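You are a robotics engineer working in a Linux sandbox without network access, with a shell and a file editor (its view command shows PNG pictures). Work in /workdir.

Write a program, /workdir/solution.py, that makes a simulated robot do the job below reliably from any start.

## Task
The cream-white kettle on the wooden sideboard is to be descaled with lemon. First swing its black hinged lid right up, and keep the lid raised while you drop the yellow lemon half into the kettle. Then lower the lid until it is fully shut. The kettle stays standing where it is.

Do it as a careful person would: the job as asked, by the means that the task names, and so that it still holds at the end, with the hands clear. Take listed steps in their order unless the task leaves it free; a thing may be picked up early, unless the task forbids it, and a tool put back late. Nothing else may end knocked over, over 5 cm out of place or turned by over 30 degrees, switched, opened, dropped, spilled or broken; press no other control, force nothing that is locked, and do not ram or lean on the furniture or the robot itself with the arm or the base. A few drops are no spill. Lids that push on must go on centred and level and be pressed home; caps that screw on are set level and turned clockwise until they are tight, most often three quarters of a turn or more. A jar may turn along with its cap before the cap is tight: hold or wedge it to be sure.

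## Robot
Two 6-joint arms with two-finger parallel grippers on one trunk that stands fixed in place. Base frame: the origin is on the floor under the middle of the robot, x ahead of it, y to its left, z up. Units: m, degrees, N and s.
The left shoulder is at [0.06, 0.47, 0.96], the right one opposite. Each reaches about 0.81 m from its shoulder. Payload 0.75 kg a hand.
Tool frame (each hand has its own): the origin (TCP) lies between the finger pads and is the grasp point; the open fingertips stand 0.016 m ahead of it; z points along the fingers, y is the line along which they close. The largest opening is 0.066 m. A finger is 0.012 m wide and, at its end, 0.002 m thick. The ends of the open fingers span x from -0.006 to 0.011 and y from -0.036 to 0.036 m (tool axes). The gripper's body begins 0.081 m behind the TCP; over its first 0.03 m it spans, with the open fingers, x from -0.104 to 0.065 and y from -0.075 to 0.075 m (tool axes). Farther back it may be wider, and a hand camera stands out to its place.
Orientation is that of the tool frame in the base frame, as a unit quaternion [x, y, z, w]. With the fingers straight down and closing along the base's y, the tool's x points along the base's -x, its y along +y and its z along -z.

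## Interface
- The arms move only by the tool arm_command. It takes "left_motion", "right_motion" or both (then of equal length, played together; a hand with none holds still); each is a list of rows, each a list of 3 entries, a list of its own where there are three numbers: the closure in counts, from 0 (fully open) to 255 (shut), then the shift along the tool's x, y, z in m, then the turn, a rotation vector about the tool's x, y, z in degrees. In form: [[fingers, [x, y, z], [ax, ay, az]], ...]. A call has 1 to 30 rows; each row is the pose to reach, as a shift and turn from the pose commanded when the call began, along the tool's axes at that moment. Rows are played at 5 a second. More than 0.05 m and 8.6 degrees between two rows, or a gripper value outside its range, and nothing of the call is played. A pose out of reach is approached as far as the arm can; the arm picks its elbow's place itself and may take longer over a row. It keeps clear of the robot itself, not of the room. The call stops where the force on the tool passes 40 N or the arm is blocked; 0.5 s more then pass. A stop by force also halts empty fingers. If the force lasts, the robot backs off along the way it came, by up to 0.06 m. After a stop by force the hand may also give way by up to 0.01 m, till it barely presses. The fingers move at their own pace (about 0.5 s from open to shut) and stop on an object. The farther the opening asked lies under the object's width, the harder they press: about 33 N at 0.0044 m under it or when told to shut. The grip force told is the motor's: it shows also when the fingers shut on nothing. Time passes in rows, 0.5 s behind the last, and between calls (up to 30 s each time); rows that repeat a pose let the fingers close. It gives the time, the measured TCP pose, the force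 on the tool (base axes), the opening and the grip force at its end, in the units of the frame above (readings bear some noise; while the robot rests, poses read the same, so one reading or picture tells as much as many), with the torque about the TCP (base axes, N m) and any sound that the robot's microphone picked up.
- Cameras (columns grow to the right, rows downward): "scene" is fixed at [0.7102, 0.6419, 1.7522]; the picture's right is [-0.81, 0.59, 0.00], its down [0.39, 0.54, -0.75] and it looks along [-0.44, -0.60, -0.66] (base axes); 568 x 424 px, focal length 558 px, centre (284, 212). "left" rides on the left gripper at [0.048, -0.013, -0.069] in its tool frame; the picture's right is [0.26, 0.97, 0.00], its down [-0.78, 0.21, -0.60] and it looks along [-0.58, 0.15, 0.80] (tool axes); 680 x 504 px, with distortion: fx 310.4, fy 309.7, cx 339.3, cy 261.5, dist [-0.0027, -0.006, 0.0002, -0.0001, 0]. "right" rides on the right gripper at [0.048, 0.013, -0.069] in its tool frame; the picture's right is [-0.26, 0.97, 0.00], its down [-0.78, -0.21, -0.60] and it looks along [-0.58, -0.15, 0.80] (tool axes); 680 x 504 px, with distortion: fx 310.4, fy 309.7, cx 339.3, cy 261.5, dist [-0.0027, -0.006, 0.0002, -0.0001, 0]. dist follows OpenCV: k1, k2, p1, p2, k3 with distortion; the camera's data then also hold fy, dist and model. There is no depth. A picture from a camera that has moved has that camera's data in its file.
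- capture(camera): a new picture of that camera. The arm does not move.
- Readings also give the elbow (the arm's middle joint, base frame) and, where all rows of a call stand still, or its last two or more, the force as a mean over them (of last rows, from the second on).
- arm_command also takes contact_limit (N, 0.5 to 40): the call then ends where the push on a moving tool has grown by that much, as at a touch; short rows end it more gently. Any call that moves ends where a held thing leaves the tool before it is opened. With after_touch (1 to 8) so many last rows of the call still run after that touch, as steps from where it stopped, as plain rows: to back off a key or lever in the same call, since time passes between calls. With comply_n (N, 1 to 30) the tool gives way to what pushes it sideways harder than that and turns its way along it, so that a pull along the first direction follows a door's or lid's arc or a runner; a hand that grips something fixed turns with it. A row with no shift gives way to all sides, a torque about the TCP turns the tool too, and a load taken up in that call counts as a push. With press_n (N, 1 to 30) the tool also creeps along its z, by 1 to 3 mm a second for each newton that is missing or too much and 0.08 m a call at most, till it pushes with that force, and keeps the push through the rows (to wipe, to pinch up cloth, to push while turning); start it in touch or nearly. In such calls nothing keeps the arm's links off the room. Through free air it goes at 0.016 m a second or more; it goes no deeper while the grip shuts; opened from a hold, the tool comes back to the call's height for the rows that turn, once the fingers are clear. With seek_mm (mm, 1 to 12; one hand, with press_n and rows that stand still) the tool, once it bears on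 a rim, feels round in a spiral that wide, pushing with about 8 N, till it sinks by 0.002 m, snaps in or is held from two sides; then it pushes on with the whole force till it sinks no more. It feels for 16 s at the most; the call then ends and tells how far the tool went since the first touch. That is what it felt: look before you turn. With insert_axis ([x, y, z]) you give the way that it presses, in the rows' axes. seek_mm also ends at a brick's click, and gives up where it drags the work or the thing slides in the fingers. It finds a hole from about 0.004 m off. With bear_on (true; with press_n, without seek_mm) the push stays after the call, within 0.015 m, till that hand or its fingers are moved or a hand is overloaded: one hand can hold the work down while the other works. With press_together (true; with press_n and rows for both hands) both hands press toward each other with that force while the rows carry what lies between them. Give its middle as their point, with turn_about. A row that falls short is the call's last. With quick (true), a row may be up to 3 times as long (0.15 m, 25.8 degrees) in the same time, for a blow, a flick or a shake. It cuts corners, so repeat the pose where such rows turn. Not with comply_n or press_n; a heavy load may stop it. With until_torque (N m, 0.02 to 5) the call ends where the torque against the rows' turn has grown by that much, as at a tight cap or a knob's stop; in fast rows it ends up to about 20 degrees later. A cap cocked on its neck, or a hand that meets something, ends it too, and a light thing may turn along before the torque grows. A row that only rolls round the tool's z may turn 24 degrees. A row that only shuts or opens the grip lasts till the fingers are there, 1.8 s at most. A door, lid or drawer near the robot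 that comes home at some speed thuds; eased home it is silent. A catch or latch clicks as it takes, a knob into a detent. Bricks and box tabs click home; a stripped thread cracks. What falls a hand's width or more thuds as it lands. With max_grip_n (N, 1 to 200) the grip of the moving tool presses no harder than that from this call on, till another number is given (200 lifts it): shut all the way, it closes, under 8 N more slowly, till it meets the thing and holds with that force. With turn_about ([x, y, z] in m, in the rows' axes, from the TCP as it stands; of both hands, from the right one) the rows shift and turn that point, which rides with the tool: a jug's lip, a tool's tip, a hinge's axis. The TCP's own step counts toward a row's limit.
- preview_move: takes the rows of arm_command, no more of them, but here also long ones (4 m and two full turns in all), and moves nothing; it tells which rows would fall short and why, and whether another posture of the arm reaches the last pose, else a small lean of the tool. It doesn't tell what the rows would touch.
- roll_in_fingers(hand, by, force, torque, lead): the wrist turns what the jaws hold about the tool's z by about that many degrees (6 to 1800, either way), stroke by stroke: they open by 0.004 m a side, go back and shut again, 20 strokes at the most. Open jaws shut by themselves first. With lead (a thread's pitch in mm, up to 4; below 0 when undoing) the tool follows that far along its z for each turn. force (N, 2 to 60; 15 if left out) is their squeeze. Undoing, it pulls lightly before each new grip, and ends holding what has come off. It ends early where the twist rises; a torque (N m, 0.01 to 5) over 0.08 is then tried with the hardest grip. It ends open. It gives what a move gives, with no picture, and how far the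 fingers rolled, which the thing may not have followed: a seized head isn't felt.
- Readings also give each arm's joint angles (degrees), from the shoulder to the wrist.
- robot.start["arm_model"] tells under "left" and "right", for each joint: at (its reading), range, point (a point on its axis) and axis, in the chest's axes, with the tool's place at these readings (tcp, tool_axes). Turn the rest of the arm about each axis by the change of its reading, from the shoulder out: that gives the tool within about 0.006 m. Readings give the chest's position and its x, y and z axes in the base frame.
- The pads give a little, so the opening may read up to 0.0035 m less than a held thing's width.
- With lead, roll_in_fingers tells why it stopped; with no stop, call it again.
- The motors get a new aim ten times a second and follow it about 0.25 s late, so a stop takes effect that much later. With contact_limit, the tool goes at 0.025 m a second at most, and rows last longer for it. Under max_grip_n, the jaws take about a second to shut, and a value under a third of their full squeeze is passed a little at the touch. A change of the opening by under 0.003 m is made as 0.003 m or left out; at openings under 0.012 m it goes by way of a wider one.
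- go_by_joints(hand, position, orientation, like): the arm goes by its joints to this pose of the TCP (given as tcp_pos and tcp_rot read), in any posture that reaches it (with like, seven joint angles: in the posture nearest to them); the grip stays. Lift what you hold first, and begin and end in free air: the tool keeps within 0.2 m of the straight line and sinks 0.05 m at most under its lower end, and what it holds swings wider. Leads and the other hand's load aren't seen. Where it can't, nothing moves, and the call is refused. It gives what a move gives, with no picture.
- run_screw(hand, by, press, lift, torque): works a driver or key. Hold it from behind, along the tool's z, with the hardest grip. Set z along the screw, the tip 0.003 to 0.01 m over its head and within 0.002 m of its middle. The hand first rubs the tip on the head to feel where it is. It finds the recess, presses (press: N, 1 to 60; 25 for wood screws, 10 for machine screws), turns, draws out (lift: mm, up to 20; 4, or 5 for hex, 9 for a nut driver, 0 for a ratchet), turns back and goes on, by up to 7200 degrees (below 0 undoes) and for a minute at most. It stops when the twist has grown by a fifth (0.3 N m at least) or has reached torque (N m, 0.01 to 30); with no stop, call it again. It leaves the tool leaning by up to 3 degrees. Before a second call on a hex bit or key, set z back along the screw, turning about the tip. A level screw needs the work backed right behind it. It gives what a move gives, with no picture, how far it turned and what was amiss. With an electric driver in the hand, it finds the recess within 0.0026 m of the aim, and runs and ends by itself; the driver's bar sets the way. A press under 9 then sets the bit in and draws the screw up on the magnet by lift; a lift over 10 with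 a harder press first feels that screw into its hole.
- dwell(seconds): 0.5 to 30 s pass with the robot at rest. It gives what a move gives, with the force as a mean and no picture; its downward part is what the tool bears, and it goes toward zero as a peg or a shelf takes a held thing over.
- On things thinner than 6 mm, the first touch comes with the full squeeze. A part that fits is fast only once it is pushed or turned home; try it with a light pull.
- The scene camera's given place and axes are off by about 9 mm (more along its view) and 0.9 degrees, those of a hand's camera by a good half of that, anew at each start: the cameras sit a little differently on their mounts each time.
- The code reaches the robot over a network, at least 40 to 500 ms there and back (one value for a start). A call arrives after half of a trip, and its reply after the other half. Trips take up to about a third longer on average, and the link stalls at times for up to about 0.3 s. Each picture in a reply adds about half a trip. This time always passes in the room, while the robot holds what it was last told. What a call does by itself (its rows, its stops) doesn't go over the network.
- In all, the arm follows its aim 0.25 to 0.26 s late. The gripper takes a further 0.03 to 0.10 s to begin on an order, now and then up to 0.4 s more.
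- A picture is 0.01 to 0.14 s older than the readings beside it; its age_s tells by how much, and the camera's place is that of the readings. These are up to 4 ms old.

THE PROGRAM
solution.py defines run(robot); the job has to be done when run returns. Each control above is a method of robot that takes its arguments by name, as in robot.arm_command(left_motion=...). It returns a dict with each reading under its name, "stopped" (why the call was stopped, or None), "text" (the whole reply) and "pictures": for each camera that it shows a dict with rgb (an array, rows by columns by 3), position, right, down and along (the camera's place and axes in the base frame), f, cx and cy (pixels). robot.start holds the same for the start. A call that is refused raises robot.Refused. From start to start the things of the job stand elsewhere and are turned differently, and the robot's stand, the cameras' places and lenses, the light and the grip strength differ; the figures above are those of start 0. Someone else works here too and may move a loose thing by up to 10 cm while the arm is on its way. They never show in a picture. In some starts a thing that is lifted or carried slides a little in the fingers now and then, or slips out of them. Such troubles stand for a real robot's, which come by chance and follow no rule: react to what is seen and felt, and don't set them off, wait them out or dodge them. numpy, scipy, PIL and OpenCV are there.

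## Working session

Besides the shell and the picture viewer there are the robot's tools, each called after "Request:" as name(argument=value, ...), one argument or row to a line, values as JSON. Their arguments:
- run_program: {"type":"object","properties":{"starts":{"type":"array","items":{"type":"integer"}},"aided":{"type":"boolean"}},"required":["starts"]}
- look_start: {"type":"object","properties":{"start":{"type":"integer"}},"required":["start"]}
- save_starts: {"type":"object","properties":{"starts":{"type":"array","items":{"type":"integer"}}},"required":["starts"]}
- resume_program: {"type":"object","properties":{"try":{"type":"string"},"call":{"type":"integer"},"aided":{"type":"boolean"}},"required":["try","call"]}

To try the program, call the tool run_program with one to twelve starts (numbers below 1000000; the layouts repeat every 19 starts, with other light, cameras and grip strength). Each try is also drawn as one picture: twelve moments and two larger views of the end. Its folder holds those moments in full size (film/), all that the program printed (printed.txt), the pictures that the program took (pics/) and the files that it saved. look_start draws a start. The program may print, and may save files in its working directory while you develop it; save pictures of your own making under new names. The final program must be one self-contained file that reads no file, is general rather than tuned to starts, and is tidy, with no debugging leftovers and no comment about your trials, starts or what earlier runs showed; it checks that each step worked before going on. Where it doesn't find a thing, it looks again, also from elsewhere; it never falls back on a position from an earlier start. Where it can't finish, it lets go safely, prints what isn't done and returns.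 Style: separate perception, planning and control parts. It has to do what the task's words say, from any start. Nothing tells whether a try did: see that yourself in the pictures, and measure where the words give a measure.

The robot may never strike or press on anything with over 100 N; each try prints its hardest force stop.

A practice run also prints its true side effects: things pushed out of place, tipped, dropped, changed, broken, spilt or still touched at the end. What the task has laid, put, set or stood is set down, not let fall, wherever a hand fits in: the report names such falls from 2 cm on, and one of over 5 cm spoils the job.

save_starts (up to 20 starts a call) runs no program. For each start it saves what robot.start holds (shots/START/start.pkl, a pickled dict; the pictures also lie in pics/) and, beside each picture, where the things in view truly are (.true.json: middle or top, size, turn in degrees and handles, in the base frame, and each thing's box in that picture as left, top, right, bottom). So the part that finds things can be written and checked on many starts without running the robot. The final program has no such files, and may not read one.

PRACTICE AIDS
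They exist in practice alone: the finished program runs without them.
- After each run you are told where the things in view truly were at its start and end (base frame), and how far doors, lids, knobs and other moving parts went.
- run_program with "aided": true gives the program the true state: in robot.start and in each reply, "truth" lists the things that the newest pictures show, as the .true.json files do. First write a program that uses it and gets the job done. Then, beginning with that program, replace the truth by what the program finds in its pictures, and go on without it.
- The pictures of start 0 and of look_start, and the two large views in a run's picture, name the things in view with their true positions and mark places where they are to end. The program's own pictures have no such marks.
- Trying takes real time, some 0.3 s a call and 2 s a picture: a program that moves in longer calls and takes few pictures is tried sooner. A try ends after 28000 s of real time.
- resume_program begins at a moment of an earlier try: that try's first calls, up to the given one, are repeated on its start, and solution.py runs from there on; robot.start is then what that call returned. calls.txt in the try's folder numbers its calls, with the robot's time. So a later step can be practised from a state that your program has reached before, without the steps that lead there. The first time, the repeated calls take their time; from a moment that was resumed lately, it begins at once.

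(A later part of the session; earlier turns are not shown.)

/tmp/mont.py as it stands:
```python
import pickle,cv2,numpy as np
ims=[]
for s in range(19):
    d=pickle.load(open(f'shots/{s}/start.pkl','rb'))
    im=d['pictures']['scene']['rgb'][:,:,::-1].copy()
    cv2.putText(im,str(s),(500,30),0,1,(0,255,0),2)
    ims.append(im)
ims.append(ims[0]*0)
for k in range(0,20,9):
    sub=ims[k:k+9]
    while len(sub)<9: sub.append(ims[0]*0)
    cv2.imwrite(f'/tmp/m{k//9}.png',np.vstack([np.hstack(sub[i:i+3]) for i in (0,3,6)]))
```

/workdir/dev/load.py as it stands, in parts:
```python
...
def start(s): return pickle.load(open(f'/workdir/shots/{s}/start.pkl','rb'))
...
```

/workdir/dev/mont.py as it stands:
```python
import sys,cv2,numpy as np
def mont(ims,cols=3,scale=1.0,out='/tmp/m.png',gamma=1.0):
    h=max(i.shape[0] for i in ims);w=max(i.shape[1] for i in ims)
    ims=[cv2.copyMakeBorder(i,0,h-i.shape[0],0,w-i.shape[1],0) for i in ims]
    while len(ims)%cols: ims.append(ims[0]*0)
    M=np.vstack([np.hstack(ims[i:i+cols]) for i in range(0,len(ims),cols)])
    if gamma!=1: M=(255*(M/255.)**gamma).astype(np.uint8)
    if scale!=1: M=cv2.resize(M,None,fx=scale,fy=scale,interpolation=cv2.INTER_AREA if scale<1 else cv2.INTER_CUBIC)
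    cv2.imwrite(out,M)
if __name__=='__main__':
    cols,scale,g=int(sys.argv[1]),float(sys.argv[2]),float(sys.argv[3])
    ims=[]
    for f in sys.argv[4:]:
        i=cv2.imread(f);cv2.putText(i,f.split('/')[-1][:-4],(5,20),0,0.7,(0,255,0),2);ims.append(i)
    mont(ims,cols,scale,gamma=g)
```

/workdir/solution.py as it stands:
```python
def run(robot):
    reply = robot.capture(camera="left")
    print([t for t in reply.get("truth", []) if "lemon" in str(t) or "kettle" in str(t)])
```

Request:
resume_program(
  try="runs/035_start1007",
  call=85,
  aided=true,
)

```text
start 1007: the program ran to its end; ended at 162 s after 1 calls; force stops 0; side effects: kettle lid is still touched; picture: runs/037_start1007/film.png
truly, at the start (base frame, m): kettle lid middle [0.483, -0.011, 1.099], turned to -0.0 degrees (shut 0.0, open 82.0); lemon half middle [0.433, 0.156, 0.915], turned -135.0 degrees; kettle middle [0.511, -0.012, 0.998], turned 0.0 degrees; tea cup middle [0.45, 0.488, 0.944], turned 0.0 degrees; tea cup middle [0.45, 0.368, 0.944], turned 5.0 degrees; capsule knob middle [0.56, -0.46, 1.02], turned to -0.0 degrees (shut 0.0, open 360.0); toy capsule middle [0.613, -0.451, 1.182], turned -1.0 degrees; toy capsule middle [0.612, -0.514, 1.182], turned 2.0 degrees; toy capsule middle [0.612, -0.39, 1.182], turned 0.0 degrees; beer ticket key middle [0.486, -0.755, 1.17], slid to -0.0 (shut 0.0, open 0.004); toy capsule middle [0.612, -0.327, 1.182], turned 7.0 degrees; tea cup middle [0.56, 0.418, 0.944], turned 0.0 degrees; brass token middle [0.43, -0.26, 0.905], turned -160.0 degrees; toy capsule middle [0.67, -0.45, 1.182], turned -3.0 degrees; toy capsule middle [0.671, -0.513, 1.182], turned 3.0 degrees; brass token middle [0.43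, -0.22, 0.905], turned 73.0 degrees
truly, at the end (base frame, m): kettle lid middle [0.535, -0.016, 1.156], turned to 81.7 degrees (shut 0.0, open 82.0); lemon half middle [0.463, 0.019, 0.931], turned 143.0 degrees; kettle middle [0.513, -0.016, 0.998], turned -1.0 degrees; brass token middle [0.43, -0.18, 0.905], turned -92.0 degrees; kettle base middle [0.69, -0.034, 0.911], turned -90.0 degrees; brass token middle [0.43, -0.22, 0.905], turned 73.0 degrees; toy capsule middle [0.612, -0.327, 1.182], turned 7.0 degrees; teapot lid middle [0.67, 0.215, 1.029], turned -90.0 degrees; token tray middle [0.43, -0.22, 0.906], turned 0.0 degrees; toy capsule middle [0.672, -0.326, 1.182], turned -1.0 degrees; brass token middle [0.43, -0.26, 0.905], turned -160.0 degrees; toy capsule middle [0.729, -0.326, 1.182], turned -5.0 degrees; teapot middle [0.67, 0.219, 0.959], turned -90.0 degrees; toy capsule middle [0.612, -0.39, 1.182], turned 0.0 degrees; toy capsule middle [0.788, -0.327, 1.182], turned 4.0 degrees; toy capsule middle [0.67, -0.39, 1.182], turned -4.0 degrees
truly, parts that move: kettle lid turns from 0 (shut) to 82 (open) degrees: -0 at the start, -0 to 82 on the way, 81.7 at the end; capsule knob turns from 0 (shut) to 360 (open) degrees: -0 at the start, -0 to -0 on the way, -0 at the end; beer ticket key slides from 0 (shut) to 4 (open) mm: -0 at the start, -0 to -0 on the way, -0 at the end; guest stick drawer slides from 0 (shut) to 320 (open) mm: 0 at the start, 0 to 0 on the way, 0 at the end; candle drawer slides from 0 (shut) to 320 (open) mm: 0 at the start, 0 to 0 on the way, 0 at the end
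[{'name': 'kettle lid', 'centre': [0.535, -0.016, 1.156], 'handles': [[0.556, -0.016, 1.176]], 'moves': 'turns', 'axis': [0.01, 1.0, 0.0], 'pivot': [0.543, -0.016, 1.099], 'now': 81.7, 'shut_open': [0.0, 82.0]}, {'name': 'lemon half', 'centre': [0.463, 0.019, 0.931], 'size': [0.058, 0.058, 0.03], 'yaw': 143.0, 'tilt': 180, 'foot_top_z': [0.916, 0.946]}, {'name': 'kettle', 'centre': [0.513, -0.016, 0.998], 'size': [0.219, 0.156, 0.196], 'yaw': -1.0, 'tilt': 0, 'foot_top_z': [0.9, 1.096], 'handles': [[0.607, -0.017, 1.013]]}, {'name': 'kettle base', 'centre': [0.69, -0.034, 0.911], 'size': [0.179, 0.179, 0.023], 'yaw': -90.0, 'tilt': 0, 'foot_top_z': [0.9, 0.923]}]
```

Request:
resume_program(
  try="runs/035_start1008",
  call=96,
  aided=true,
)

```text
start 1008: the program ran to its end; ended at 203 s after 1 calls; force stops 0; side effects: kettle lid is still touched; picture: runs/038_start1008/film.png
truly, at the start (base frame, m): kettle lid middle [0.433, -0.056, 1.099], turned to -0.0 degrees (shut 0.0, open 82.0); lemon half middle [0.365, 0.123, 0.915], turned -21.0 degrees; kettle middle [0.461, -0.057, 0.998], turned 0.0 degrees; tea cup middle [0.4, 0.443, 0.944], turned 0.0 degrees; capsule knob middle [0.51, -0.46, 1.02], turned to -0.0 degrees (shut 0.0, open 360.0); toy capsule middle [0.563, -0.451, 1.182], turned -1.0 degrees; toy capsule middle [0.562, -0.514, 1.182], turned 2.0 degrees; toy capsule middle [0.562, -0.39, 1.182], turned 0.0 degrees; tea cup middle [0.4, 0.323, 0.944], turned 5.0 degrees; toy capsule middle [0.562, -0.327, 1.182], turned 7.0 degrees; beer ticket key middle [0.436, -0.755, 1.17], slid to -0.0 (shut 0.0, open 0.004); tea cup middle [0.51, 0.373, 0.944], turned 0.0 degrees; toy capsule middle [0.62, -0.45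, 1.182], turned -3.0 degrees; toy capsule middle [0.621, -0.513, 1.182], turned 3.0 degrees; toy capsule middle [0.62, -0.39, 1.182], turned -4.0 degrees; brass token middle [0.38, -0.26, 0.905], turned -160.0 degrees
truly, at the end (base frame, m): kettle lid middle [0.486, -0.06, 1.156], turned to 82.0 degrees (shut 0.0, open 82.0); lemon half middle [0.463, -0.047, 0.933], turned 86.0 degrees; kettle middle [0.463, -0.06, 0.998], turned -3.0 degrees; toy capsule middle [0.562, -0.327, 1.182], turned 7.0 degrees; brass token middle [0.38, -0.18, 0.905], turned -92.0 degrees; toy capsule middle [0.622, -0.326, 1.182], turned -1.0 degrees; brass token middle [0.38, -0.22, 0.905], turned 73.0 degrees; token tray middle [0.38, -0.22, 0.906], turned 0.0 degrees; kettle base middle [0.64, -0.079, 0.911], turned -90.0 degrees; brass token middle [0.38, -0.26, 0.905], turned -160.0 degrees; teapot lid middle [0.62, 0.17, 1.029], turned -90.0 degrees; toy capsule middle [0.679, -0.326, 1.182], turned -5.0 degrees; toy capsule middle [0.562, -0.39, 1.182], turned 0.0 degrees; toy capsule middle [0.62, -0.39, 1.182], turned -4.0 degrees; toy capsule middle [0.738, -0.327, 1.182], turned 4.0 degrees; teapot middle [0.62, 0.174, 0.959], turned -90.0 degrees
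truly, parts that move: kettle lid turns from 0 (shut) to 82 (open) degrees: -0 at the start, -0 to 82 on the way, 82 at the end; capsule knob turns from 0 (shut) to 360 (open) degrees: -0 at the start, -0 to -0 on the way, -0 at the end; beer ticket key slides from 0 (shut) to 4 (open) mm: -0 at the start, -0 to -0 on the way, -0 at the end; candle drawer slides from 0 (shut) to 320 (open) mm: 0 at the start, 0 to 0 on the way, 0 at the end; kettle switch turns from 0 (shut) to 14 (open) degrees: -0 at the start, -0 to -0 on the way, 0 at the end; guest stick drawer slides from 0 (shut) to 320 (open) mm: 0 at the start, 0 to 0 on the way, 0 at the end
[{'name': 'kettle lid', 'centre': [0.486, -0.06, 1.156], 'handles': [[0.507, -0.062, 1.176]], 'moves': 'turns', 'axis': [0.05, 1.0, 0.0], 'pivot': [0.494, -0.061, 1.099], 'now': 82.0, 'shut_open': [0.0, 82.0]}, {'name': 'lemon half', 'centre': [0.463, -0.047, 0.933], 'size': [0.058, 0.058, 0.03], 'yaw': 87.0, 'tilt': 8, 'foot_top_z': [0.913, 0.953]}, {'name': 'kettle', 'centre': [0.463, -0.06, 0.998], 'size': [0.219, 0.156, 0.196], 'yaw': -3.0, 'tilt': 1, 'foot_top_z': [0.899, 1.097], 'handles': [[0.556, -0.065, 1.013]]}, {'name': 'kettle switch', 'centre': [0.481, -0.158, 0.922], 'handles': [[0.484, -0.162, 0.926]], 'moves': 'turns', 'axis': [0.89, 0.45, -0.01], 'pivot': [0.464, -0.123, 0.922], 'now': 0.0, 'shut_open': [0.0, 14.0]}, {'name': 'kettle base', 'centre': [0.64, -0.079, 0.911], 'size': [0.179, 0.179, 0.023], 'yaw': -90.0, 'tilt': 0, 'foot_top_z': [0.9, 0.923]}]
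```

```bash
cd /workdir && cp final_solution_v17.py solution.py && md5sum solution.py && wc -l solution.py
```

```text
d6e62ad2079505183e8d9815b5b219b9  solution.py
1571 solution.py
```

Request:
run_program(
  starts=[1010,1011,1012,1013,1014,1015,1016,1017,1018,1019],
  aided=false,
)

```text
start 1010: the program ran to its end; ended at 201 s after 109 calls; force stops 0; side effects: none; picture: runs/039_start1010/film.png
truly, at the start (base frame, m): kettle lid middle [0.425, 0.059, 1.099], turned to -0.0 degrees (shut 0.0, open 82.0); lemon half middle [0.373, 0.294, 0.915], turned -118.0 degrees; kettle middle [0.417, 0.031, 0.998], turned -104.0 degrees; tea cup middle [0.4, 0.497, 0.944], turned 5.0 degrees; capsule knob middle [0.51, -0.46, 1.02], turned to -0.0 degrees (shut 0.0, open 360.0); toy capsule middle [0.563, -0.451, 1.182], turned -1.0 degrees; toy capsule middle [0.562, -0.514, 1.182], turned 2.0 degrees; toy capsule middle [0.562, -0.39, 1.182], turned 0.0 degrees; tea cup middle [0.4, 0.617, 0.944], turned 0.0 degrees; toy capsule middle [0.562, -0.327, 1.182], turned 7.0 degrees; tea cup middle [0.51, 0.547, 0.944], turned 0.0 degrees; beer ticket key middle [0.436, -0.755, 1.17], slid to -0.0 (shut 0.0, open 0.004); brass token middle [0.38, -0.26, 0.905], turned -160.0 degrees; green tea bottle cap middle [0.64, 0.52, 1.111], turned -90.0 degrees; toy capsule middle [0.622, -0.326, 1.182], turned -1.0 degrees; brass token middle [0.38, -0.22, 0.905], turned 73.0 degrees
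truly, at the end (base frame, m): kettle lid middle [0.424, 0.059, 1.099], turned to -0.0 degrees (shut 0.0, open 82.0); kettle middle [0.418, 0.032, 0.998], turned -103.0 degrees; ramen ticket key middle [0.436, -0.755, 1.37], slid to -0.0 (shut 0.0, open 0.004); edamame ticket key middle [0.436, -0.755, 1.27], slid to -0.0 (shut 0.0, open 0.004); toy capsule middle [0.563, -0.451, 1.182], turned -1.0 degrees; toy capsule middle [0.562, -0.514, 1.182], turned 2.0 degrees; toy capsule middle [0.562, -0.39, 1.182], turned 0.0 degrees; toy capsule middle [0.562, -0.327, 1.182], turned 7.0 degrees
truly, parts that move: kettle lid turns from 0 (shut) to 82 (open) degrees: -0 at the start, -0 to 81.5 on the way, -0 at the end; capsule knob turns from 0 (shut) to 360 (open) degrees: -0 at the start, -0 to -0 on the way, -0 at the end; beer ticket key slides from 0 (shut) to 4 (open) mm: -0 at the start, -0 to -0 on the way, -0 at the end; kettle switch turns from 0 (shut) to 14 (open) degrees: -0 at the start, -0 to -0 on the way, 0 at the end; candle drawer slides from 0 (shut) to 320 (open) mm: 0 at the start, 0 to 0 on the way, 0 at the end; guest stick drawer slides from 0 (shut) to 320 (open) mm: 0 at the start, 0 to 0 on the way, 0 at the end; ramen ticket key slides from 0 (shut) to 4 (open) mm: -0 at the start, -0 to -0 on the way, -0 at the end; edamame ticket key slides from 0 (shut) to 4 (open) mm: -0 at the start, -0 to -0 on the way, -0 at the end

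start 1011: the program ran to its end; ended at 272 s after 114 calls; force stops 0; side effects: none; picture: runs/039_start1011/film.png
truly, at the start (base frame, m): kettle lid middle [0.433, -0.036, 1.099], turned to -0.0 degrees (shut 0.0, open 82.0); lemon half middle [0.343, 0.139, 0.915], turned -123.0 degrees; kettle middle [0.461, -0.037, 0.998], turned 0.0 degrees; tea cup middle [0.4, 0.463, 0.944], turned 0.0 degrees; capsule knob middle [0.51, -0.46, 1.02], turned to -0.0 degrees (shut 0.0, open 360.0); toy capsule middle [0.563, -0.451, 1.182], turned -1.0 degrees; toy capsule middle [0.562, -0.39, 1.182], turned 0.0 degrees; tea cup middle [0.4, 0.343, 0.944], turned 5.0 degrees; toy capsule middle [0.562, -0.327, 1.182], turned 7.0 degrees; tea cup middle [0.51, 0.393, 0.944], turned 0.0 degrees; beer ticket key middle [0.436, -0.755, 1.17], slid to -0.0 (shut 0.0, open 0.004); toy capsule middle [0.62, -0.39, 1.182], turned -4.0 degrees; brass token middle [0.38, -0.26, 0.905], turned -160.0 degrees; green tea bottle cap middle [0.64, 0.52, 1.111], turned -90.0 degrees; toy capsule middle [0.622, -0.326, 1.182], turned -1.0 degrees; brass token middle [0.38, -0.22, 0.905], turned 73.0 degrees
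truly, at the end (base frame, m): kettle lid middle [0.434, -0.038, 1.099], turned to -0.0 degrees (shut 0.0, open 82.0); lemon half middle [0.46, -0.062, 0.933], turned -139.0 degrees; kettle middle [0.462, -0.04, 0.998], turned -2.0 degrees; green tea bottle cap middle [0.64, 0.52, 1.111], turned -90.0 degrees
truly, parts that move: kettle lid turns from 0 (shut) to 82 (open) degrees: -0 at the start, -0 to 82 on the way, -0 at the end; capsule knob turns from 0 (shut) to 360 (open) degrees: -0 at the start, -0 to -0 on the way, -0 at the end; beer ticket key slides from 0 (shut) to 4 (open) mm: -0 at the start, -0 to -0 on the way, -0 at the end; candle drawer slides from 0 (shut) to 320 (open) mm: 0 at the start, 0 to 0 on the way, 0 at the end; kettle switch turns from 0 (shut) to 14 (open) degrees: -0 at the start, -0 to -0 on the way, 0 at the end; guest stick drawer slides from 0 (shut) to 320 (open) mm: 0 at the start, 0 to 0 on the way, 0 at the end
Setback: the lemon is not where it was seen.

start 1012: the program ran to its end; ended at 190 s after 102 calls; force stops 0; side effects: none; picture: runs/039_start1012/film.png
truly, at the start (base frame, m): kettle lid middle [0.436, 0.006, 1.099], turned to -0.0 degrees (shut 0.0, open 82.0); lemon half middle [0.39, 0.203, 0.915], turned 133.0 degrees; kettle middle [0.434, -0.022, 0.998], turned -94.0 degrees; tea cup middle [0.4, 0.521, 0.944], turned 0.0 degrees; tea cup middle [0.4, 0.401, 0.944], turned 5.0 degrees; capsule knob middle [0.51, -0.51, 1.02], turned to -0.0 degrees (shut 0.0, open 360.0); toy capsule middle [0.562, -0.44, 1.182], turned 0.0 degrees; toy capsule middle [0.563, -0.501, 1.182], turned -1.0 degrees; toy capsule middle [0.562, -0.377, 1.182], turned 7.0 degrees;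 tea cup middle [0.51, 0.451, 0.944], turned 0.0 degrees; brass token middle [0.38, -0.31, 0.905], turned -160.0 degrees; toy capsule middle [0.62, -0.5, 1.182], turned -3.0 degrees; toy capsule middle [0.62, -0.44, 1.182], turned -4.0 degrees; brass token middle [0.38, -0.27, 0.905], turned 73.0 degrees; token tray middle [0.38, -0.27, 0.906], turned 0.0 degrees; toy capsule middle [0.622, -0.376, 1.182], turned -1.0 degrees
truly, at the end (base frame, m): kettle lid middle [0.435, 0.003, 1.099], turned to -0.0 degrees (shut 0.0, open 82.0); lemon half middle [0.448, -0.031, 0.932], turned 169.0 degrees; kettle middle [0.432, -0.025, 0.998], turned -95.0 degrees; toy capsule middle [0.563, -0.501, 1.182], turned -1.0 degrees; toy capsule middle [0.562, -0.44, 1.182], turned 0.0 degrees; toy capsule middle [0.562, -0.564, 1.182], turned 2.0 degrees; toy capsule middle [0.562, -0.377, 1.182], turned 7.0 degrees; toy capsule middle [0.62, -0.5, 1.182], turned -3.0 degrees; toy capsule middle [0.62, -0.44, 1.182], turned -4.0 degrees; toy capsule middle [0.621, -0.563, 1.182], turned 3.0 degrees
truly, parts that move: kettle lid turns from 0 (shut) to 82 (open) degrees: -0 at the start, -0 to 81.1 on the way, -0 at the end; capsule knob turns from 0 (shut) to 360 (open) degrees: -0 at the start, -0 to -0 on the way, -0 at the end; kettle switch turns from 0 (shut) to 14 (open) degrees: -0 at the start, -0 to -0 on the way, 0 at the end; candle drawer slides from 0 (shut) to 320 (open) mm: 0 at the start, 0 to 0 on the way, 0 at the end; guest stick drawer slides from 0 (shut) to 320 (open) mm: 0 at the start, 0 to 0 on the way, 0 at the end

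start 1013: the program ran to its end; ended at 195 s after 101 calls; force stops 0; side effects: none; picture: runs/039_start1013/film.png
truly, at the start (base frame, m): kettle lid middle [0.457, 0.004, 1.099], turned to -0.0 degrees (shut 0.0, open 82.0); lemon half middle [0.436, 0.308, 0.915], turned -28.0 degrees; kettle middle [0.456, -0.024, 0.998], turned -92.0 degrees; tea cup middle [0.4, 0.432, 0.944], turned 5.0 degrees; capsule knob middle [0.51, -0.46, 1.02], turned to -0.0 degrees (shut 0.0, open 360.0); tea cup middle [0.4, 0.552, 0.944], turned 0.0 degrees; toy capsule middle [0.563, -0.451, 1.182], turned -1.0 degrees; toy capsule middle [0.562, -0.39, 1.182], turned 0.0 degrees; toy capsule middle [0.562, -0.327, 1.182], turned 7.0 degrees; tea cup middle [0.51, 0.482, 0.944], turned 0.0 degrees; beer ticket key middle [0.436, -0.755, 1.17], slid to -0.0 (shut 0.0, open 0.004); brass token middle [0.38, -0.26, 0.905], turned -160.0 degrees; green tea bottle cap middle [0.64, 0.52, 1.111], turned -90.0 degrees; toy capsule middle [0.622, -0.326, 1.182], turned -1.0 degrees; brass token middle [0.38, -0.22, 0.905], turned 73.0 degrees; token tray middle [0.38, -0.22, 0.906], turned 0.0 degrees
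truly, at the end (base frame, m): kettle lid middle [0.459, -0.001, 1.099], turned to -0.0 degrees (shut 0.0, open 82.0); lemon half middle [0.475, -0.035, 0.933], turned -34.0 degrees; kettle middle [0.456, -0.028, 0.998], turned -94.0 degrees; toy capsule middle [0.562, -0.514, 1.182], turned 2.0 degrees; toy capsule middle [0.563, -0.451, 1.182], turned -1.0 degrees; toy capsule middle [0.562, -0.39, 1.182], turned 0.0 degrees; toy capsule middle [0.562, -0.327, 1.182], turned 7.0 degrees; toy capsule middle [0.62, -0.45, 1.182], turned -3.0 degrees; toy capsule middle [0.621, -0.513, 1.182], turned 3.0 degrees
truly, parts that move: kettle lid turns from 0 (shut) to 82 (open) degrees: -0 at the start, -0 to 81.9 on the way, -0 at the end; capsule knob turns from 0 (shut) to 360 (open) degrees: -0 at the start, -0 to -0 on the way, -0 at the end; beer ticket key slides from 0 (shut) to 4 (open) mm: -0 at the start, -0 to -0 on the way, -0 at the end; kettle switch turns from 0 (shut) to 14 (open) degrees: -0 at the start, -0 to -0 on the way, 0 at the end; candle drawer slides from 0 (shut) to 320 (open) mm: 0 at the start, 0 to 0 on the way, 0 at the end; guest stick drawer slides from 0 (shut) to 320 (open) mm: 0 at the start, 0 to 0 on the way, 0 at the end

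start 1014: the program ran to its end; ended at 232 s after 117 calls; force stops 0; side effects: none; picture: runs/039_start1014/film.png
truly, at the start (base frame, m): kettle lid middle [0.433, 0.064, 1.099], turned to -0.0 degrees (shut 0.0, open 82.0); lemon half middle [0.427, 0.239, 0.915], turned 103.0 degrees; kettle middle [0.461, 0.063, 0.998], turned 0.0 degrees; tea cup middle [0.4, 0.443, 0.944], turned 5.0 degrees; capsule knob middle [0.51, -0.46, 1.02], turned to -0.0 degrees (shut 0.0, open 360.0); tea cup middle [0.4, 0.563, 0.944], turned 0.0 degrees; toy capsule middle [0.563, -0.451, 1.182], turned -1.0 degrees; toy capsule middle [0.562, -0.514, 1.182], turned 2.0 degrees; toy capsule middle [0.562, -0.39, 1.182], turned 0.0 degrees; toy capsule middle [0.562, -0.327, 1.182], turned 7.0 degrees; tea cup middle [0.51, 0.493, 0.944], turned 0.0 degrees; beer ticket key middle [0.436, -0.755, 1.17], slid to -0.0 (shut 0.0, open 0.004); toy capsule middle [0.62, -0.45, 1.182], turned -3.0 degrees; toy capsule middle [0.621, -0.513, 1.182], turned 3.0 degrees; toy capsule middle [0.62, -0.39, 1.182], turned -4.0 degrees; edamame ticket key middle [0.436, -0.755, 1.27], slid to -0.0 (shut 0.0, open 0.004)
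truly, at the end (base frame, m): kettle lid middle [0.433, 0.059, 1.099], turned to -0.0 degrees (shut 0.0, open 82.0); kettle middle [0.461, 0.056, 0.998], turned -5.0 degrees; tea cup middle [0.4, 0.443, 0.944], turned 5.0 degrees
truly, parts that move: kettle lid turns from 0 (shut) to 82 (open) degrees: -0 at the start, -0 to 82 on the way, -0 at the end; capsule knob turns from 0 (shut) to 360 (open) degrees: -0 at the start, -0 to -0 on the way, -0 at the end; beer ticket key slides from 0 (shut) to 4 (open) mm: -0 at the start, -0 to -0 on the way, -0 at the end; edamame ticket key slides from 0 (shut) to 4 (open) mm: -0 at the start, -0 to -0 on the way, -0 at the end; candle drawer slides from 0 (shut) to 320 (open) mm: 0 at the start, 0 to 0 on the way, 0 at the end; kettle switch turns from 0 (shut) to 14 (open) degrees: -0 at the start, -0 to -0 on the way, 0 at the end; guest stick drawer slides from 0 (shut) to 320 (open) mm: 0 at the start, 0 to 0 on the way, 0 at the end

start 1015: the program ran to its end; ended at 254 s after 122 calls; force stops 0; side effects: none; picture: runs/039_start1015/film.png
truly, at the start (base frame, m): kettle lid middle [0.361, 0.021, 1.099], turned to -0.0 degrees (shut 0.0, open 82.0); lemon half middle [0.358, 0.229, 0.915], turned -157.0 degrees; kettle middle [0.389, 0.02, 0.998], turned 0.0 degrees; tea cup middle [0.328, 0.52, 0.944], turned 0.0 degrees; tea cup middle [0.328, 0.4, 0.944], turned 5.0 degrees; capsule knob middle [0.51, -0.46, 1.02], turned to -0.0 degrees (shut 0.0, open 360.0); tea cup middle [0.438, 0.45, 0.944], turned 0.0 degrees; toy capsule middle [0.563, -0.451, 1.182], turned -1.0 degrees; toy capsule middle [0.562, -0.514, 1.182], turned 2.0 degrees; toy capsule middle [0.562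, -0.39, 1.182], turned 0.0 degrees; beer ticket key middle [0.436, -0.755, 1.17], slid to -0.0 (shut 0.0, open 0.004); brass token middle [0.38, -0.26, 0.905], turned -160.0 degrees; green tea bottle cap middle [0.64, 0.52, 1.111], turned -90.0 degrees; teapot lid middle [0.548, 0.246, 1.029], turned -90.0 degrees; brass token middle [0.38, -0.22, 0.905], turned 73.0 degrees; token tray middle [0.38, -0.22, 0.906], turned 0.0 degrees
truly, at the end (base frame, m): kettle lid middle [0.363, 0.014, 1.099], turned to -0.0 degrees (shut 0.0, open 82.0); kettle middle [0.391, 0.013, 0.998], turned -2.0 degrees; tea cup middle [0.328, 0.4, 0.944], turned 5.0 degrees; tea cup middle [0.328, 0.52, 0.944], turned 0.0 degrees
truly, parts that move: kettle lid turns from 0 (shut) to 82 (open) degrees: -0 at the start, -0 to 82 on the way, -0 at the end; capsule knob turns from 0 (shut) to 360 (open) degrees: -0 at the start, -0 to -0 on the way, -0 at the end; beer ticket key slides from 0 (shut) to 4 (open) mm: -0 at the start, -0 to -0 on the way, -0 at the end; candle drawer slides from 0 (shut) to 320 (open) mm: 0 at the start, 0 to 0 on the way, 0 at the end; kettle switch turns from 0 (shut) to 14 (open) degrees: -0 at the start, -0 to -0 on the way, 0 at the end; guest stick drawer slides from 0 (shut) to 320 (open) mm: 0 at the start, 0 to 0 on the way, 0 at the end
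Setback: the lemon has moved.

start 1016: the program ran to its end; ended at 236 s after 106 calls; force stops 0; side effects: none; picture: runs/039_start1016/film.png
truly, at the start (base frame, m): kettle lid middle [0.433, 0.062, 1.099], turned to -0.0 degrees (shut 0.0, open 82.0); lemon half middle [0.416, 0.22, 0.915], turned -143.0 degrees; kettle middle [0.461, 0.061, 0.998], turned 0.0 degrees; tea cup middle [0.4, 0.441, 0.944], turned 5.0 degrees; capsule knob middle [0.51, -0.46, 1.02], turned to -0.0 degrees (shut 0.0, open 360.0); tea cup middle [0.4, 0.561, 0.944], turned 0.0 degrees; toy capsule middle [0.563, -0.451, 1.182], turned -1.0 degrees; toy capsule middle [0.562, -0.39, 1.182], turned 0.0 degrees; toy capsule middle [0.562, -0.327, 1.182], turned 7.0 degrees; tea cup middle [0.51, 0.491, 0.944], turned 0.0 degrees; beer ticket key middle [0.436, -0.755, 1.17], slid to -0.0 (shut 0.0, open 0.004); toy capsule middle [0.62, -0.45, 1.182], turned -3.0 degrees; toy capsule middle [0.62, -0.39, 1.182], turned -4.0 degrees; brass token middle [0.38, -0.26, 0.905], turned -160.0 degrees; green tea bottle cap middle [0.64, 0.52, 1.111], turned -90.0 degrees; toy capsule middle [0.622, -0.326, 1.182], turned -1.0 degrees
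truly, at the end (base frame, m): kettle lid middle [0.435, 0.053, 1.099], turned to -0.0 degrees (shut 0.0, open 82.0); lemon half middle [0.447, 0.026, 0.933], turned -104.0 degrees; kettle middle [0.463, 0.05, 0.998], turned -7.0 degrees; toy capsule middle [0.562, -0.327, 1.182], turned 7.0 degrees
truly, parts that move: kettle lid turns from 0 (shut) to 82 (open) degrees: -0 at the start, -0 to 82 on the way, -0 at the end; capsule knob turns from 0 (shut) to 360 (open) degrees: -0 at the start, -0 to -0 on the way, -0 at the end; beer ticket key slides from 0 (shut) to 4 (open) mm: -0 at the start, -0 to -0 on the way, -0 at the end; candle drawer slides from 0 (shut) to 320 (open) mm: 0 at the start, 0 to 0 on the way, 0 at the end; kettle switch turns from 0 (shut) to 14 (open) degrees: -0 at the start, -0 to -0 on the way, 0 at the end; guest stick drawer slides from 0 (shut) to 320 (open) mm: 0 at the start, 0 to 0 on the way, 0 at the end

start 1017: the program ran to its end; ended at 196 s after 95 calls; force stops 0; side effects: none; picture: runs/039_start1017/film.png
truly, at the start (base frame, m): kettle lid middle [0.433, 0.066, 1.099], turned to -0.0 degrees (shut 0.0, open 82.0); lemon half middle [0.438, 0.265, 0.915], turned -82.0 degrees; kettle middle [0.461, 0.065, 0.998], turned 0.0 degrees; tea cup middle [0.4, 0.445, 0.944], turned 5.0 degrees; capsule knob middle [0.51, -0.46, 1.02], turned to -0.0 degrees (shut 0.0, open 360.0); tea cup middle [0.4, 0.565, 0.944], turned 0.0 degrees; toy capsule middle [0.563, -0.451, 1.182], turned -1.0 degrees; toy capsule middle [0.562, -0.514, 1.182], turned 2.0 degrees; toy capsule middle [0.562, -0.39, 1.182], turned 0.0 degrees; toy capsule middle [0.562, -0.327, 1.182], turned 7.0 degrees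; tea cup middle [0.51, 0.495, 0.944], turned 0.0 degrees; beer ticket key middle [0.436, -0.755, 1.17], slid to -0.0 (shut 0.0, open 0.004); toy capsule middle [0.62, -0.45, 1.182], turned -3.0 degrees; toy capsule middle [0.621, -0.513, 1.182], turned 3.0 degrees; toy capsule middle [0.62, -0.39, 1.182], turned -4.0 degrees; edamame ticket key middle [0.436, -0.755, 1.27], slid to -0.0 (shut 0.0, open 0.004)
truly, at the end (base frame, m): kettle lid middle [0.436, 0.063, 1.099], turned to -0.0 degrees (shut 0.0, open 82.0); lemon half middle [0.469, 0.041, 0.933], turned -39.0 degrees; kettle middle [0.464, 0.062, 0.998], turned -1.0 degrees
truly, parts that move: kettle lid turns from 0 (shut) to 82 (open) degrees: -0 at the start, -0 to 82 on the way, -0 at the end; capsule knob turns from 0 (shut) to 360 (open) degrees: -0 at the start, -0 to -0 on the way, -0 at the end; beer ticket key slides from 0 (shut) to 4 (open) mm: -0 at the start, -0 to -0 on the way, -0 at the end; edamame ticket key slides from 0 (shut) to 4 (open) mm: -0 at the start, -0 to -0 on the way, -0 at the end; candle drawer slides from 0 (shut) to 320 (open) mm: 0 at the start, 0 to 0 on the way, 0 at the end; kettle switch turns from 0 (shut) to 14 (open) degrees: -0 at the start, -0 to -0 on the way, 0 at the end; guest stick drawer slides from 0 (shut) to 320 (open) mm: 0 at the start, 0 to 0 on the way, 0 at the end

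start 1018: the program ran to its end; ended at 331 s after 156 calls; force stops 0; side effects: none; picture: runs/039_start1018/film.png
truly, at the start (base frame, m): kettle lid middle [0.499, -0.004, 1.099], turned to -0.0 degrees (shut 0.0, open 82.0); lemon half middle [0.439, 0.195, 0.915], turned -6.0 degrees; kettle middle [0.503, -0.032, 0.998], turned -81.0 degrees; tea cup middle [0.5, 0.401, 0.944], turned 0.0 degrees; brass token middle [0.48, -0.46, 0.905], turned -160.0 degrees; brass token middle [0.48, -0.42, 0.905], turned 73.0 degrees; token tray middle [0.48, -0.42, 0.906], turned 0.0 degrees; brass token middle [0.48, -0.38, 0.905], turned -92.0 degrees; tea cup middle [0.5, 0.281, 0.944], turned 5.0 degrees; capsule knob middle [0.61, -0.66, 1.02], turned to -0.0 degrees (shut 0.0, open 360.0); tea cup middle [0.61, 0.331, 0.944], turned 0.0 degrees
truly, at the end (base frame, m): kettle lid middle [0.498, -0.007, 1.099], turned to -0.0 degrees (shut 0.0, open 82.0); lemon half middle [0.488, -0.046, 0.933], turned 1.0 degrees; kettle middle [0.502, -0.035, 0.998], turned -82.0 degrees
truly, parts that move: kettle lid turns from 0 (shut) to 82 (open) degrees: -0 at the start, -0 to 81.3 on the way, -0 at the end; capsule knob turns from 0 (shut) to 360 (open) degrees: -0 at the start, -0 to -0 on the way, -0 at the end; kettle switch turns from 0 (shut) to 14 (open) degrees: -0 at the start, -0 to -0 on the way, 0 at the end; candle drawer slides from 0 (shut) to 320 (open) mm: 0 at the start, 0 to 0 on the way, 0 at the end; guest stick drawer slides from 0 (shut) to 320 (open) mm: 0 at the start, 0 to 0 on the way, 0 at the end
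Setback: the right arm was stopped: stopped in row 8 (right hand): the held thing left the tool; the commanded pose is now the measured one.

start 1019: the program ran to its end; ended at 296 s after 164 calls; force stops 5, the hardest at 40 N; side effects: none; picture: runs/039_start1019/film.png
truly, at the start (base frame, m): kettle lid middle [0.377, 0.085, 1.099], turned to -0.0 degrees (shut 0.0, open 82.0); lemon half middle [0.342, 0.318, 0.915], turned 163.0 degrees; kettle middle [0.374, 0.057, 0.998], turned -96.0 degrees; tea cup middle [0.328, 0.45, 0.944], turned 5.0 degrees; tea cup middle [0.328, 0.57, 0.944], turned 0.0 degrees; capsule knob middle [0.51, -0.41, 1.02], turned to -0.0 degrees (shut 0.0, open 360.0); tea cup middle [0.438, 0.5, 0.944], turned 0.0 degrees; toy capsule middle [0.562, -0.464, 1.182], turned 2.0 degrees; beer ticket key middle [0.436, -0.705, 1.17], slid to -0.0 (shut 0.0, open 0.004); toy capsule middle [0.563, -0.401, 1.182], turned -1.0 degrees; edamame ticket key middle [0.436, -0.705, 1.27], slid to -0.0 (shut 0.0, open 0.004); toy capsule middle [0.562, -0.34, 1.182], turned 0.0 degrees; toy capsule middle [0.621, -0.463, 1.182], turned 3.0 degrees; toy capsule middle [0.562, -0.277, 1.182], turned 7.0 degrees; toy capsule middle [0.62, -0.4, 1.182], turned -3.0 degrees; teapot lid middle [0.548, 0.296, 1.029], turned -90.0 degrees
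truly, at the end (base frame, m): kettle lid middle [0.377, 0.082, 1.099], turned to -0.0 degrees (shut 0.0, open 82.0); kettle middle [0.374, 0.054, 0.998], turned -95.0 degrees; tea cup middle [0.328, 0.45, 0.944], turned 5.0 degrees; tea cup middle [0.438, 0.5, 0.944], turned 0.0 degrees; ramen ticket key middle [0.436, -0.705, 1.37], slid to -0.0 (shut 0.0, open 0.004); teapot lid middle [0.548, 0.296, 1.029], turned -90.0 degrees; edamame ticket key middle [0.436, -0.705, 1.27], slid to -0.0 (shut 0.0, open 0.004); teapot middle [0.548, 0.3, 0.959], turned -90.0 degrees; toy capsule middle [0.562, -0.464, 1.182], turned 2.0 degrees; toy capsule middle [0.563, -0.401, 1.182], turned -1.0 degrees; gyoza ticket key middle [0.436, -0.835, 1.37], slid to -0.0 (shut 0.0, open 0.004); toy capsule middle [0.562, -0.34, 1.182], turned 0.0 degrees; beer ticket key middle [0.436, -0.705, 1.17], slid to -0.0 (shut 0.0, open 0.004); toy capsule middle [0.621, -0.463, 1.182], turned 3.0 degrees; candle drawer middle [0.443, 0.485, 0.757], slid to 0.0 (shut 0.0, open 0.32); toy capsule middle [0.62, -0.4, 1.182], turned -3.0 degrees
truly, parts that move: kettle lid turns from 0 (shut) to 82 (open) degrees: -0 at the start, -0 to 81.9 on the way, -0 at the end; capsule knob turns from 0 (shut) to 360 (open) degrees: -0 at the start, -0 to -0 on the way, -0 at the end; beer ticket key slides from 0 (shut) to 4 (open) mm: -0 at the start, -0 to -0 on the way, -0 at the end; edamame ticket key slides from 0 (shut) to 4 (open) mm: -0 at the start, -0 to -0 on the way, -0 at the end; kettle switch turns from 0 (shut) to 14 (open) degrees: -0 at the start, -0 to -0 on the way, 0 at the end; guest stick drawer slides from 0 (shut) to 320 (open) mm: 0 at the start, 0 to 0 on the way, 0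 at the end; candle drawer slides from 0 (shut) to 320 (open) mm: 0 at the start, 0 to 0 on the way, 0 at the end; ramen ticket key slides from 0 (shut) to 4 (open) mm: -0 at the start, -0 to -0 on the way, -0 at the end
Setback: the lid is not fully shut.
```

View /workdir/runs/039_start1018/film.png

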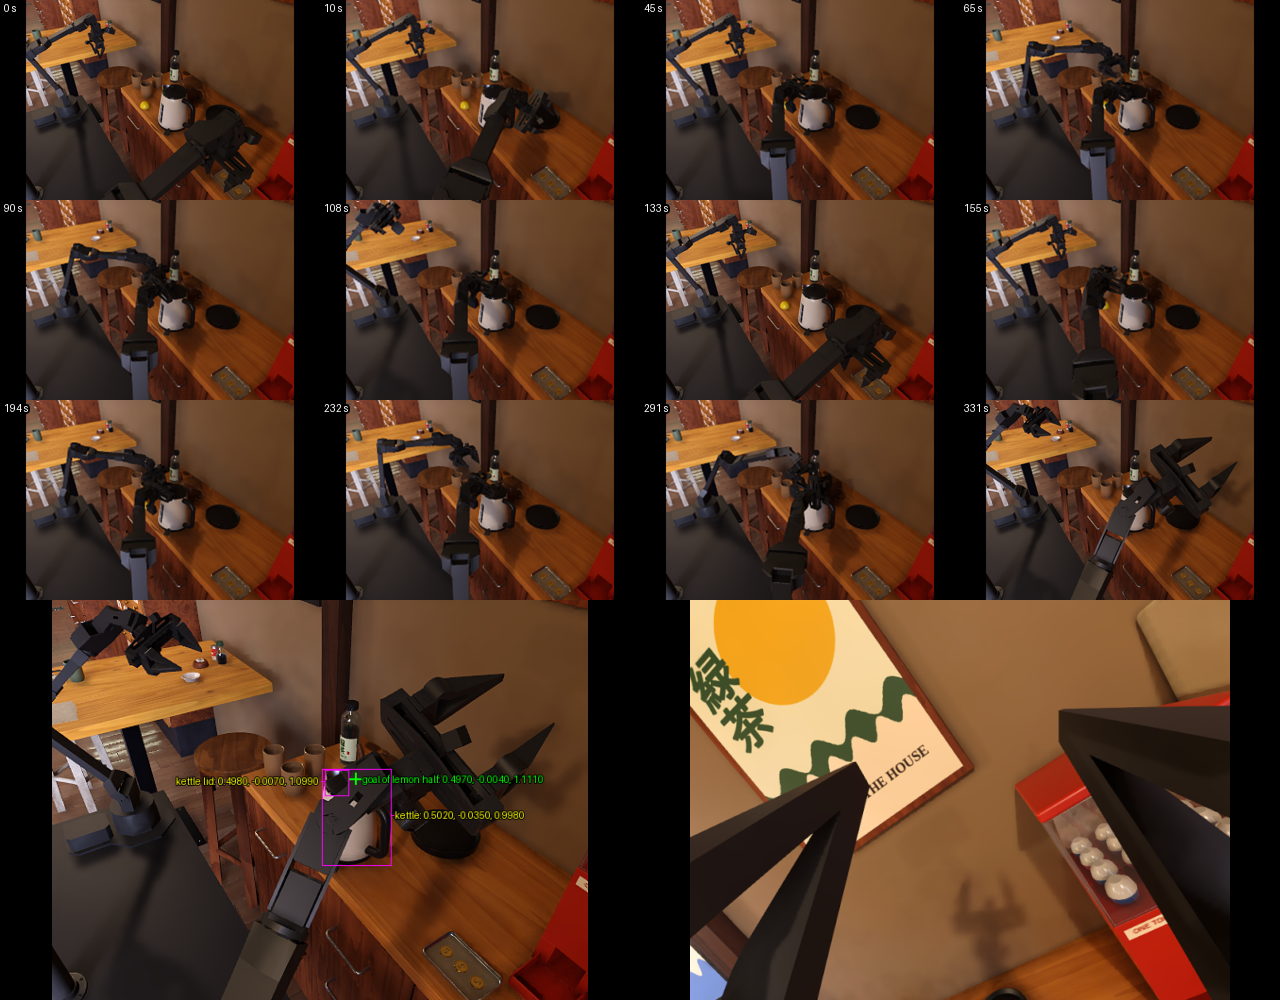

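View /workdir/runs/039_start1019/film.png

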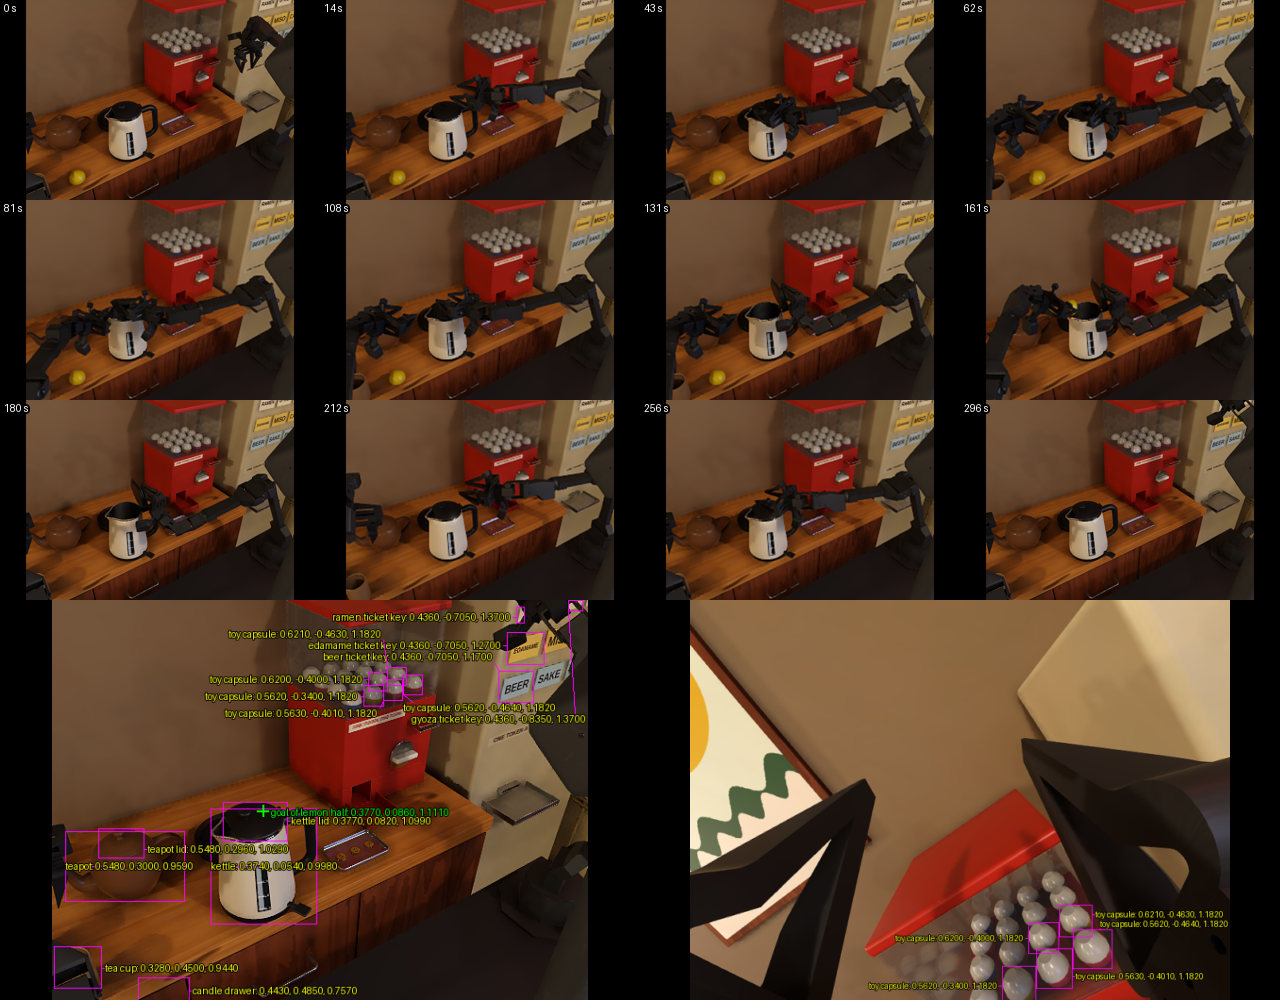

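```bash
cd /workdir/runs && for s in 1010 1014 1015 1018 1019; do echo $s; grep capture 039_start$s/calls.txt | awk '{printf "%s@%s ", $1, $2}'; echo; ls 039_start$s/pics/*.png | xargs -n1 basename | sed 's/.png//' | tr '\n' ' '; echo; done; awk '{printf "%s@%s%s ", $1, $2, ($4=="arm_command"?"":"*")}' 039_start1019/calls.txt
```

```text
1010
1@0.1 2@4.1 5@13.8 10@25.9 12@29.7 14@32.7 23@49.1 29@57.1 47@84.0 50@89.4 52@93.2 56@101.6 64@118.1 70@127.9 72@130.7 74@132.5 83@153.0 88@165.8 90@168.5 92@170.5 94@173.1 107@194.3 
000_left 000_right 000_scene 001_scene 002_scene 006_right 012_right 015_right 017_right 029_left 036_left 059_right 063_right 065_right 070_right 081_left 088_left 090_left 093_left 104_left 110_scene 112_left 114_left 116_left 131_right 
1014
1@0.3 2@4.5 6@15.5 11@29.2 13@33.6 15@36.7 22@53.2 28@61.3 45@87.3 48@92.7 50@96.4 54@105.7 67@138.1 73@148.1 75@150.8 77@152.3 88@178.6 93@193.3 95@196.4 97@198.4 99@201.0 116@227.5 
000_left 000_right 000_scene 001_scene 002_scene 007_right 013_right 016_right 018_right 027_left 035_left 056_right 060_right 063_right 068_right 085_left 093_left 095_left 097_left 111_left 117_scene 119_left 121_left 123_left 143_right 
1015
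1@0.1 2@4.2 6@14.7 11@27.4 13@32.1 15@35.3 20@49.4 26@57.6 45@87.7 48@93.0 50@96.8 54@105.8 66@128.9 74@146.8 76@149.7 81@162.0 83@166.9 85@168.9 87@170.8 98@205.6 104@221.3 106@224.4 108@226.4 110@229.2 121@249.1 
000_left 000_right 000_scene 001_scene 002_scene 007_right 013_right 016_right 018_right 025_left 033_left 057_right 061_right 063_right 068_right 084_left 093_left 096_left 102_scene 104_left 106_left 109_left 123_left 130_scene 132_left 134_left 136_left 149_right 
1018
1@0.2 2@4.8 5@15.2 10@29.5 12@33.4 14@36.8 23@54.9 29@64.8 60@132.7 61@136.7 64@146.7 69@158.2 71@161.9 73@164.9 78@176.1 84@186.2 102@216.6 105@222.4 107@226.5 111@236.4 119@254.3 125@265.2 127@268.0 129@269.9 137@291.4 155@324.9 
000_left 000_right 000_scene 001_scene 002_scene 006_right 012_right 015_right 017_right 029_left 037_left 078_scene 079_scene 083_right 089_right 091_right 094_right 100_left 107_left 128_right 131_right 133_right 138_right 147_left 154_left 156_left 158_left 168_left 187_right 
1019
1@0.1 2@4.4 6@14.8 11@28.3 13@31.8 15@35.0 28@58.1 34@66.2 53@93.8 56@99.3 58@102.9 62@111.6 74@133.3 80@142.7 82@145.5 84@147.2 93@167.5 98@180.2 100@183.2 102@185.1 104@187.6 117@208.9 124@229.3 128@242.5 133@253.5 135@256.3 137@259.1 162@289.1 
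000_left 000_right 000_scene 001_scene 002_scene 007_right 013_right 016_right 018_right 035_left 042_left 066_right 070_right 072_right 077_right 092_left 099_left 101_left 104_left 115_left 122_scene 124_left 126_left 128_left 143_right 152_scene 157_right 162_right 165_right 167_right 194_right 
1@0.1* 2@4.4* 3@9.4 4@13.9 5@14.7 6@14.8* 7@24.7 8@25.9 9@27.1 10@28.2 11@28.3* 12@31.7 13@31.8* 14@34.9 15@35.0* 16@37.4 17@39.0 18@40.4 19@42.0 20@43.4 21@45.0 22@46.4 23@48.0 24@49.4 25@51.2 26@56.0 27@58.0 28@58.1* 29@60.3 30@61.5 31@62.9 32@64.1 33@66.1 34@66.2* 35@68.8 36@71.6 37@73.6 38@74.6 39@75.6 40@76.6 41@77.6 42@78.6 43@79.5 44@80.5 45@81.5 46@83.5 47@85.1 48@86.1 49@87.7 50@89.7 51@92.3 52@93.8 53@93.8* 54@95.7 55@99.2 56@99.3* 57@102.8 58@102.9* 59@107.9 60@109.5 61@111.5 62@111.6* 63@113.6 64@115.0 65@116.4 66@117.8 67@119.0 68@120.8 69@123.3 70@126.0 71@128.5 72@131.1 73@133.2 74@133.3* 75@135.5 76@136.9 77@138.1 78@139.3 79@142.6 80@142.7* 81@145.4 82@145.5* 83@147.2 84@147.2* 85@149.8 86@151.5 87@153.1 88@155.5 89@160.4 90@161.4 91@165.8 92@167.4 93@167.5* 94@170.0 95@172.4 96@177.0 97@180.2 98@180.2* 99@183.1 100@183.2* 101@185.0 102@185.1* 103@187.6 104@187.6* 105@190.3 106@192.9 107@195.5 108@198.1 109@199.1 110@200.1 111@201.1 112@202.1 113@203.1 114@204.9 115@206.4 116@208.8 117@208.9* 118@212.2 119@216.8 120@218.2 121@220.4 122@225.0 123@229.2 124@229.3* 125@237.1 126@241.7 127@242.5 128@242.5* 129@249.9 130@251.1 131@252.3 132@253.5 133@253.5* 134@256.2 135@256.3* 136@259.1 137@259.1* 138@261.1 139@262.7 140@263.7 141@264.7 142@265.7 143@266.6 144@267.6 145@268.6 146@269.6 147@270.6 148@271.6 149@272.6 150@273.6 151@274.5 152@275.9 153@277.1 154@278.5 155@279.7 156@280.9 157@281.9 158@283.3 159@284.9 160@286.5 161@289.0 162@289.1* 163@294.5 164@296.1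 
```

```bash
cd /workdir && cat > solution.py <<'EOF'
def run(robot):
    print(robot.start.get("heard"))
    robot.dwell(seconds=0.5)
EOF
cd runs && python3 ../dev/mont.py 2 1.0 0.6 039_start1019/pics/{013_right,143_right,162_right,194_right}.png
```

```text
(no output)
```

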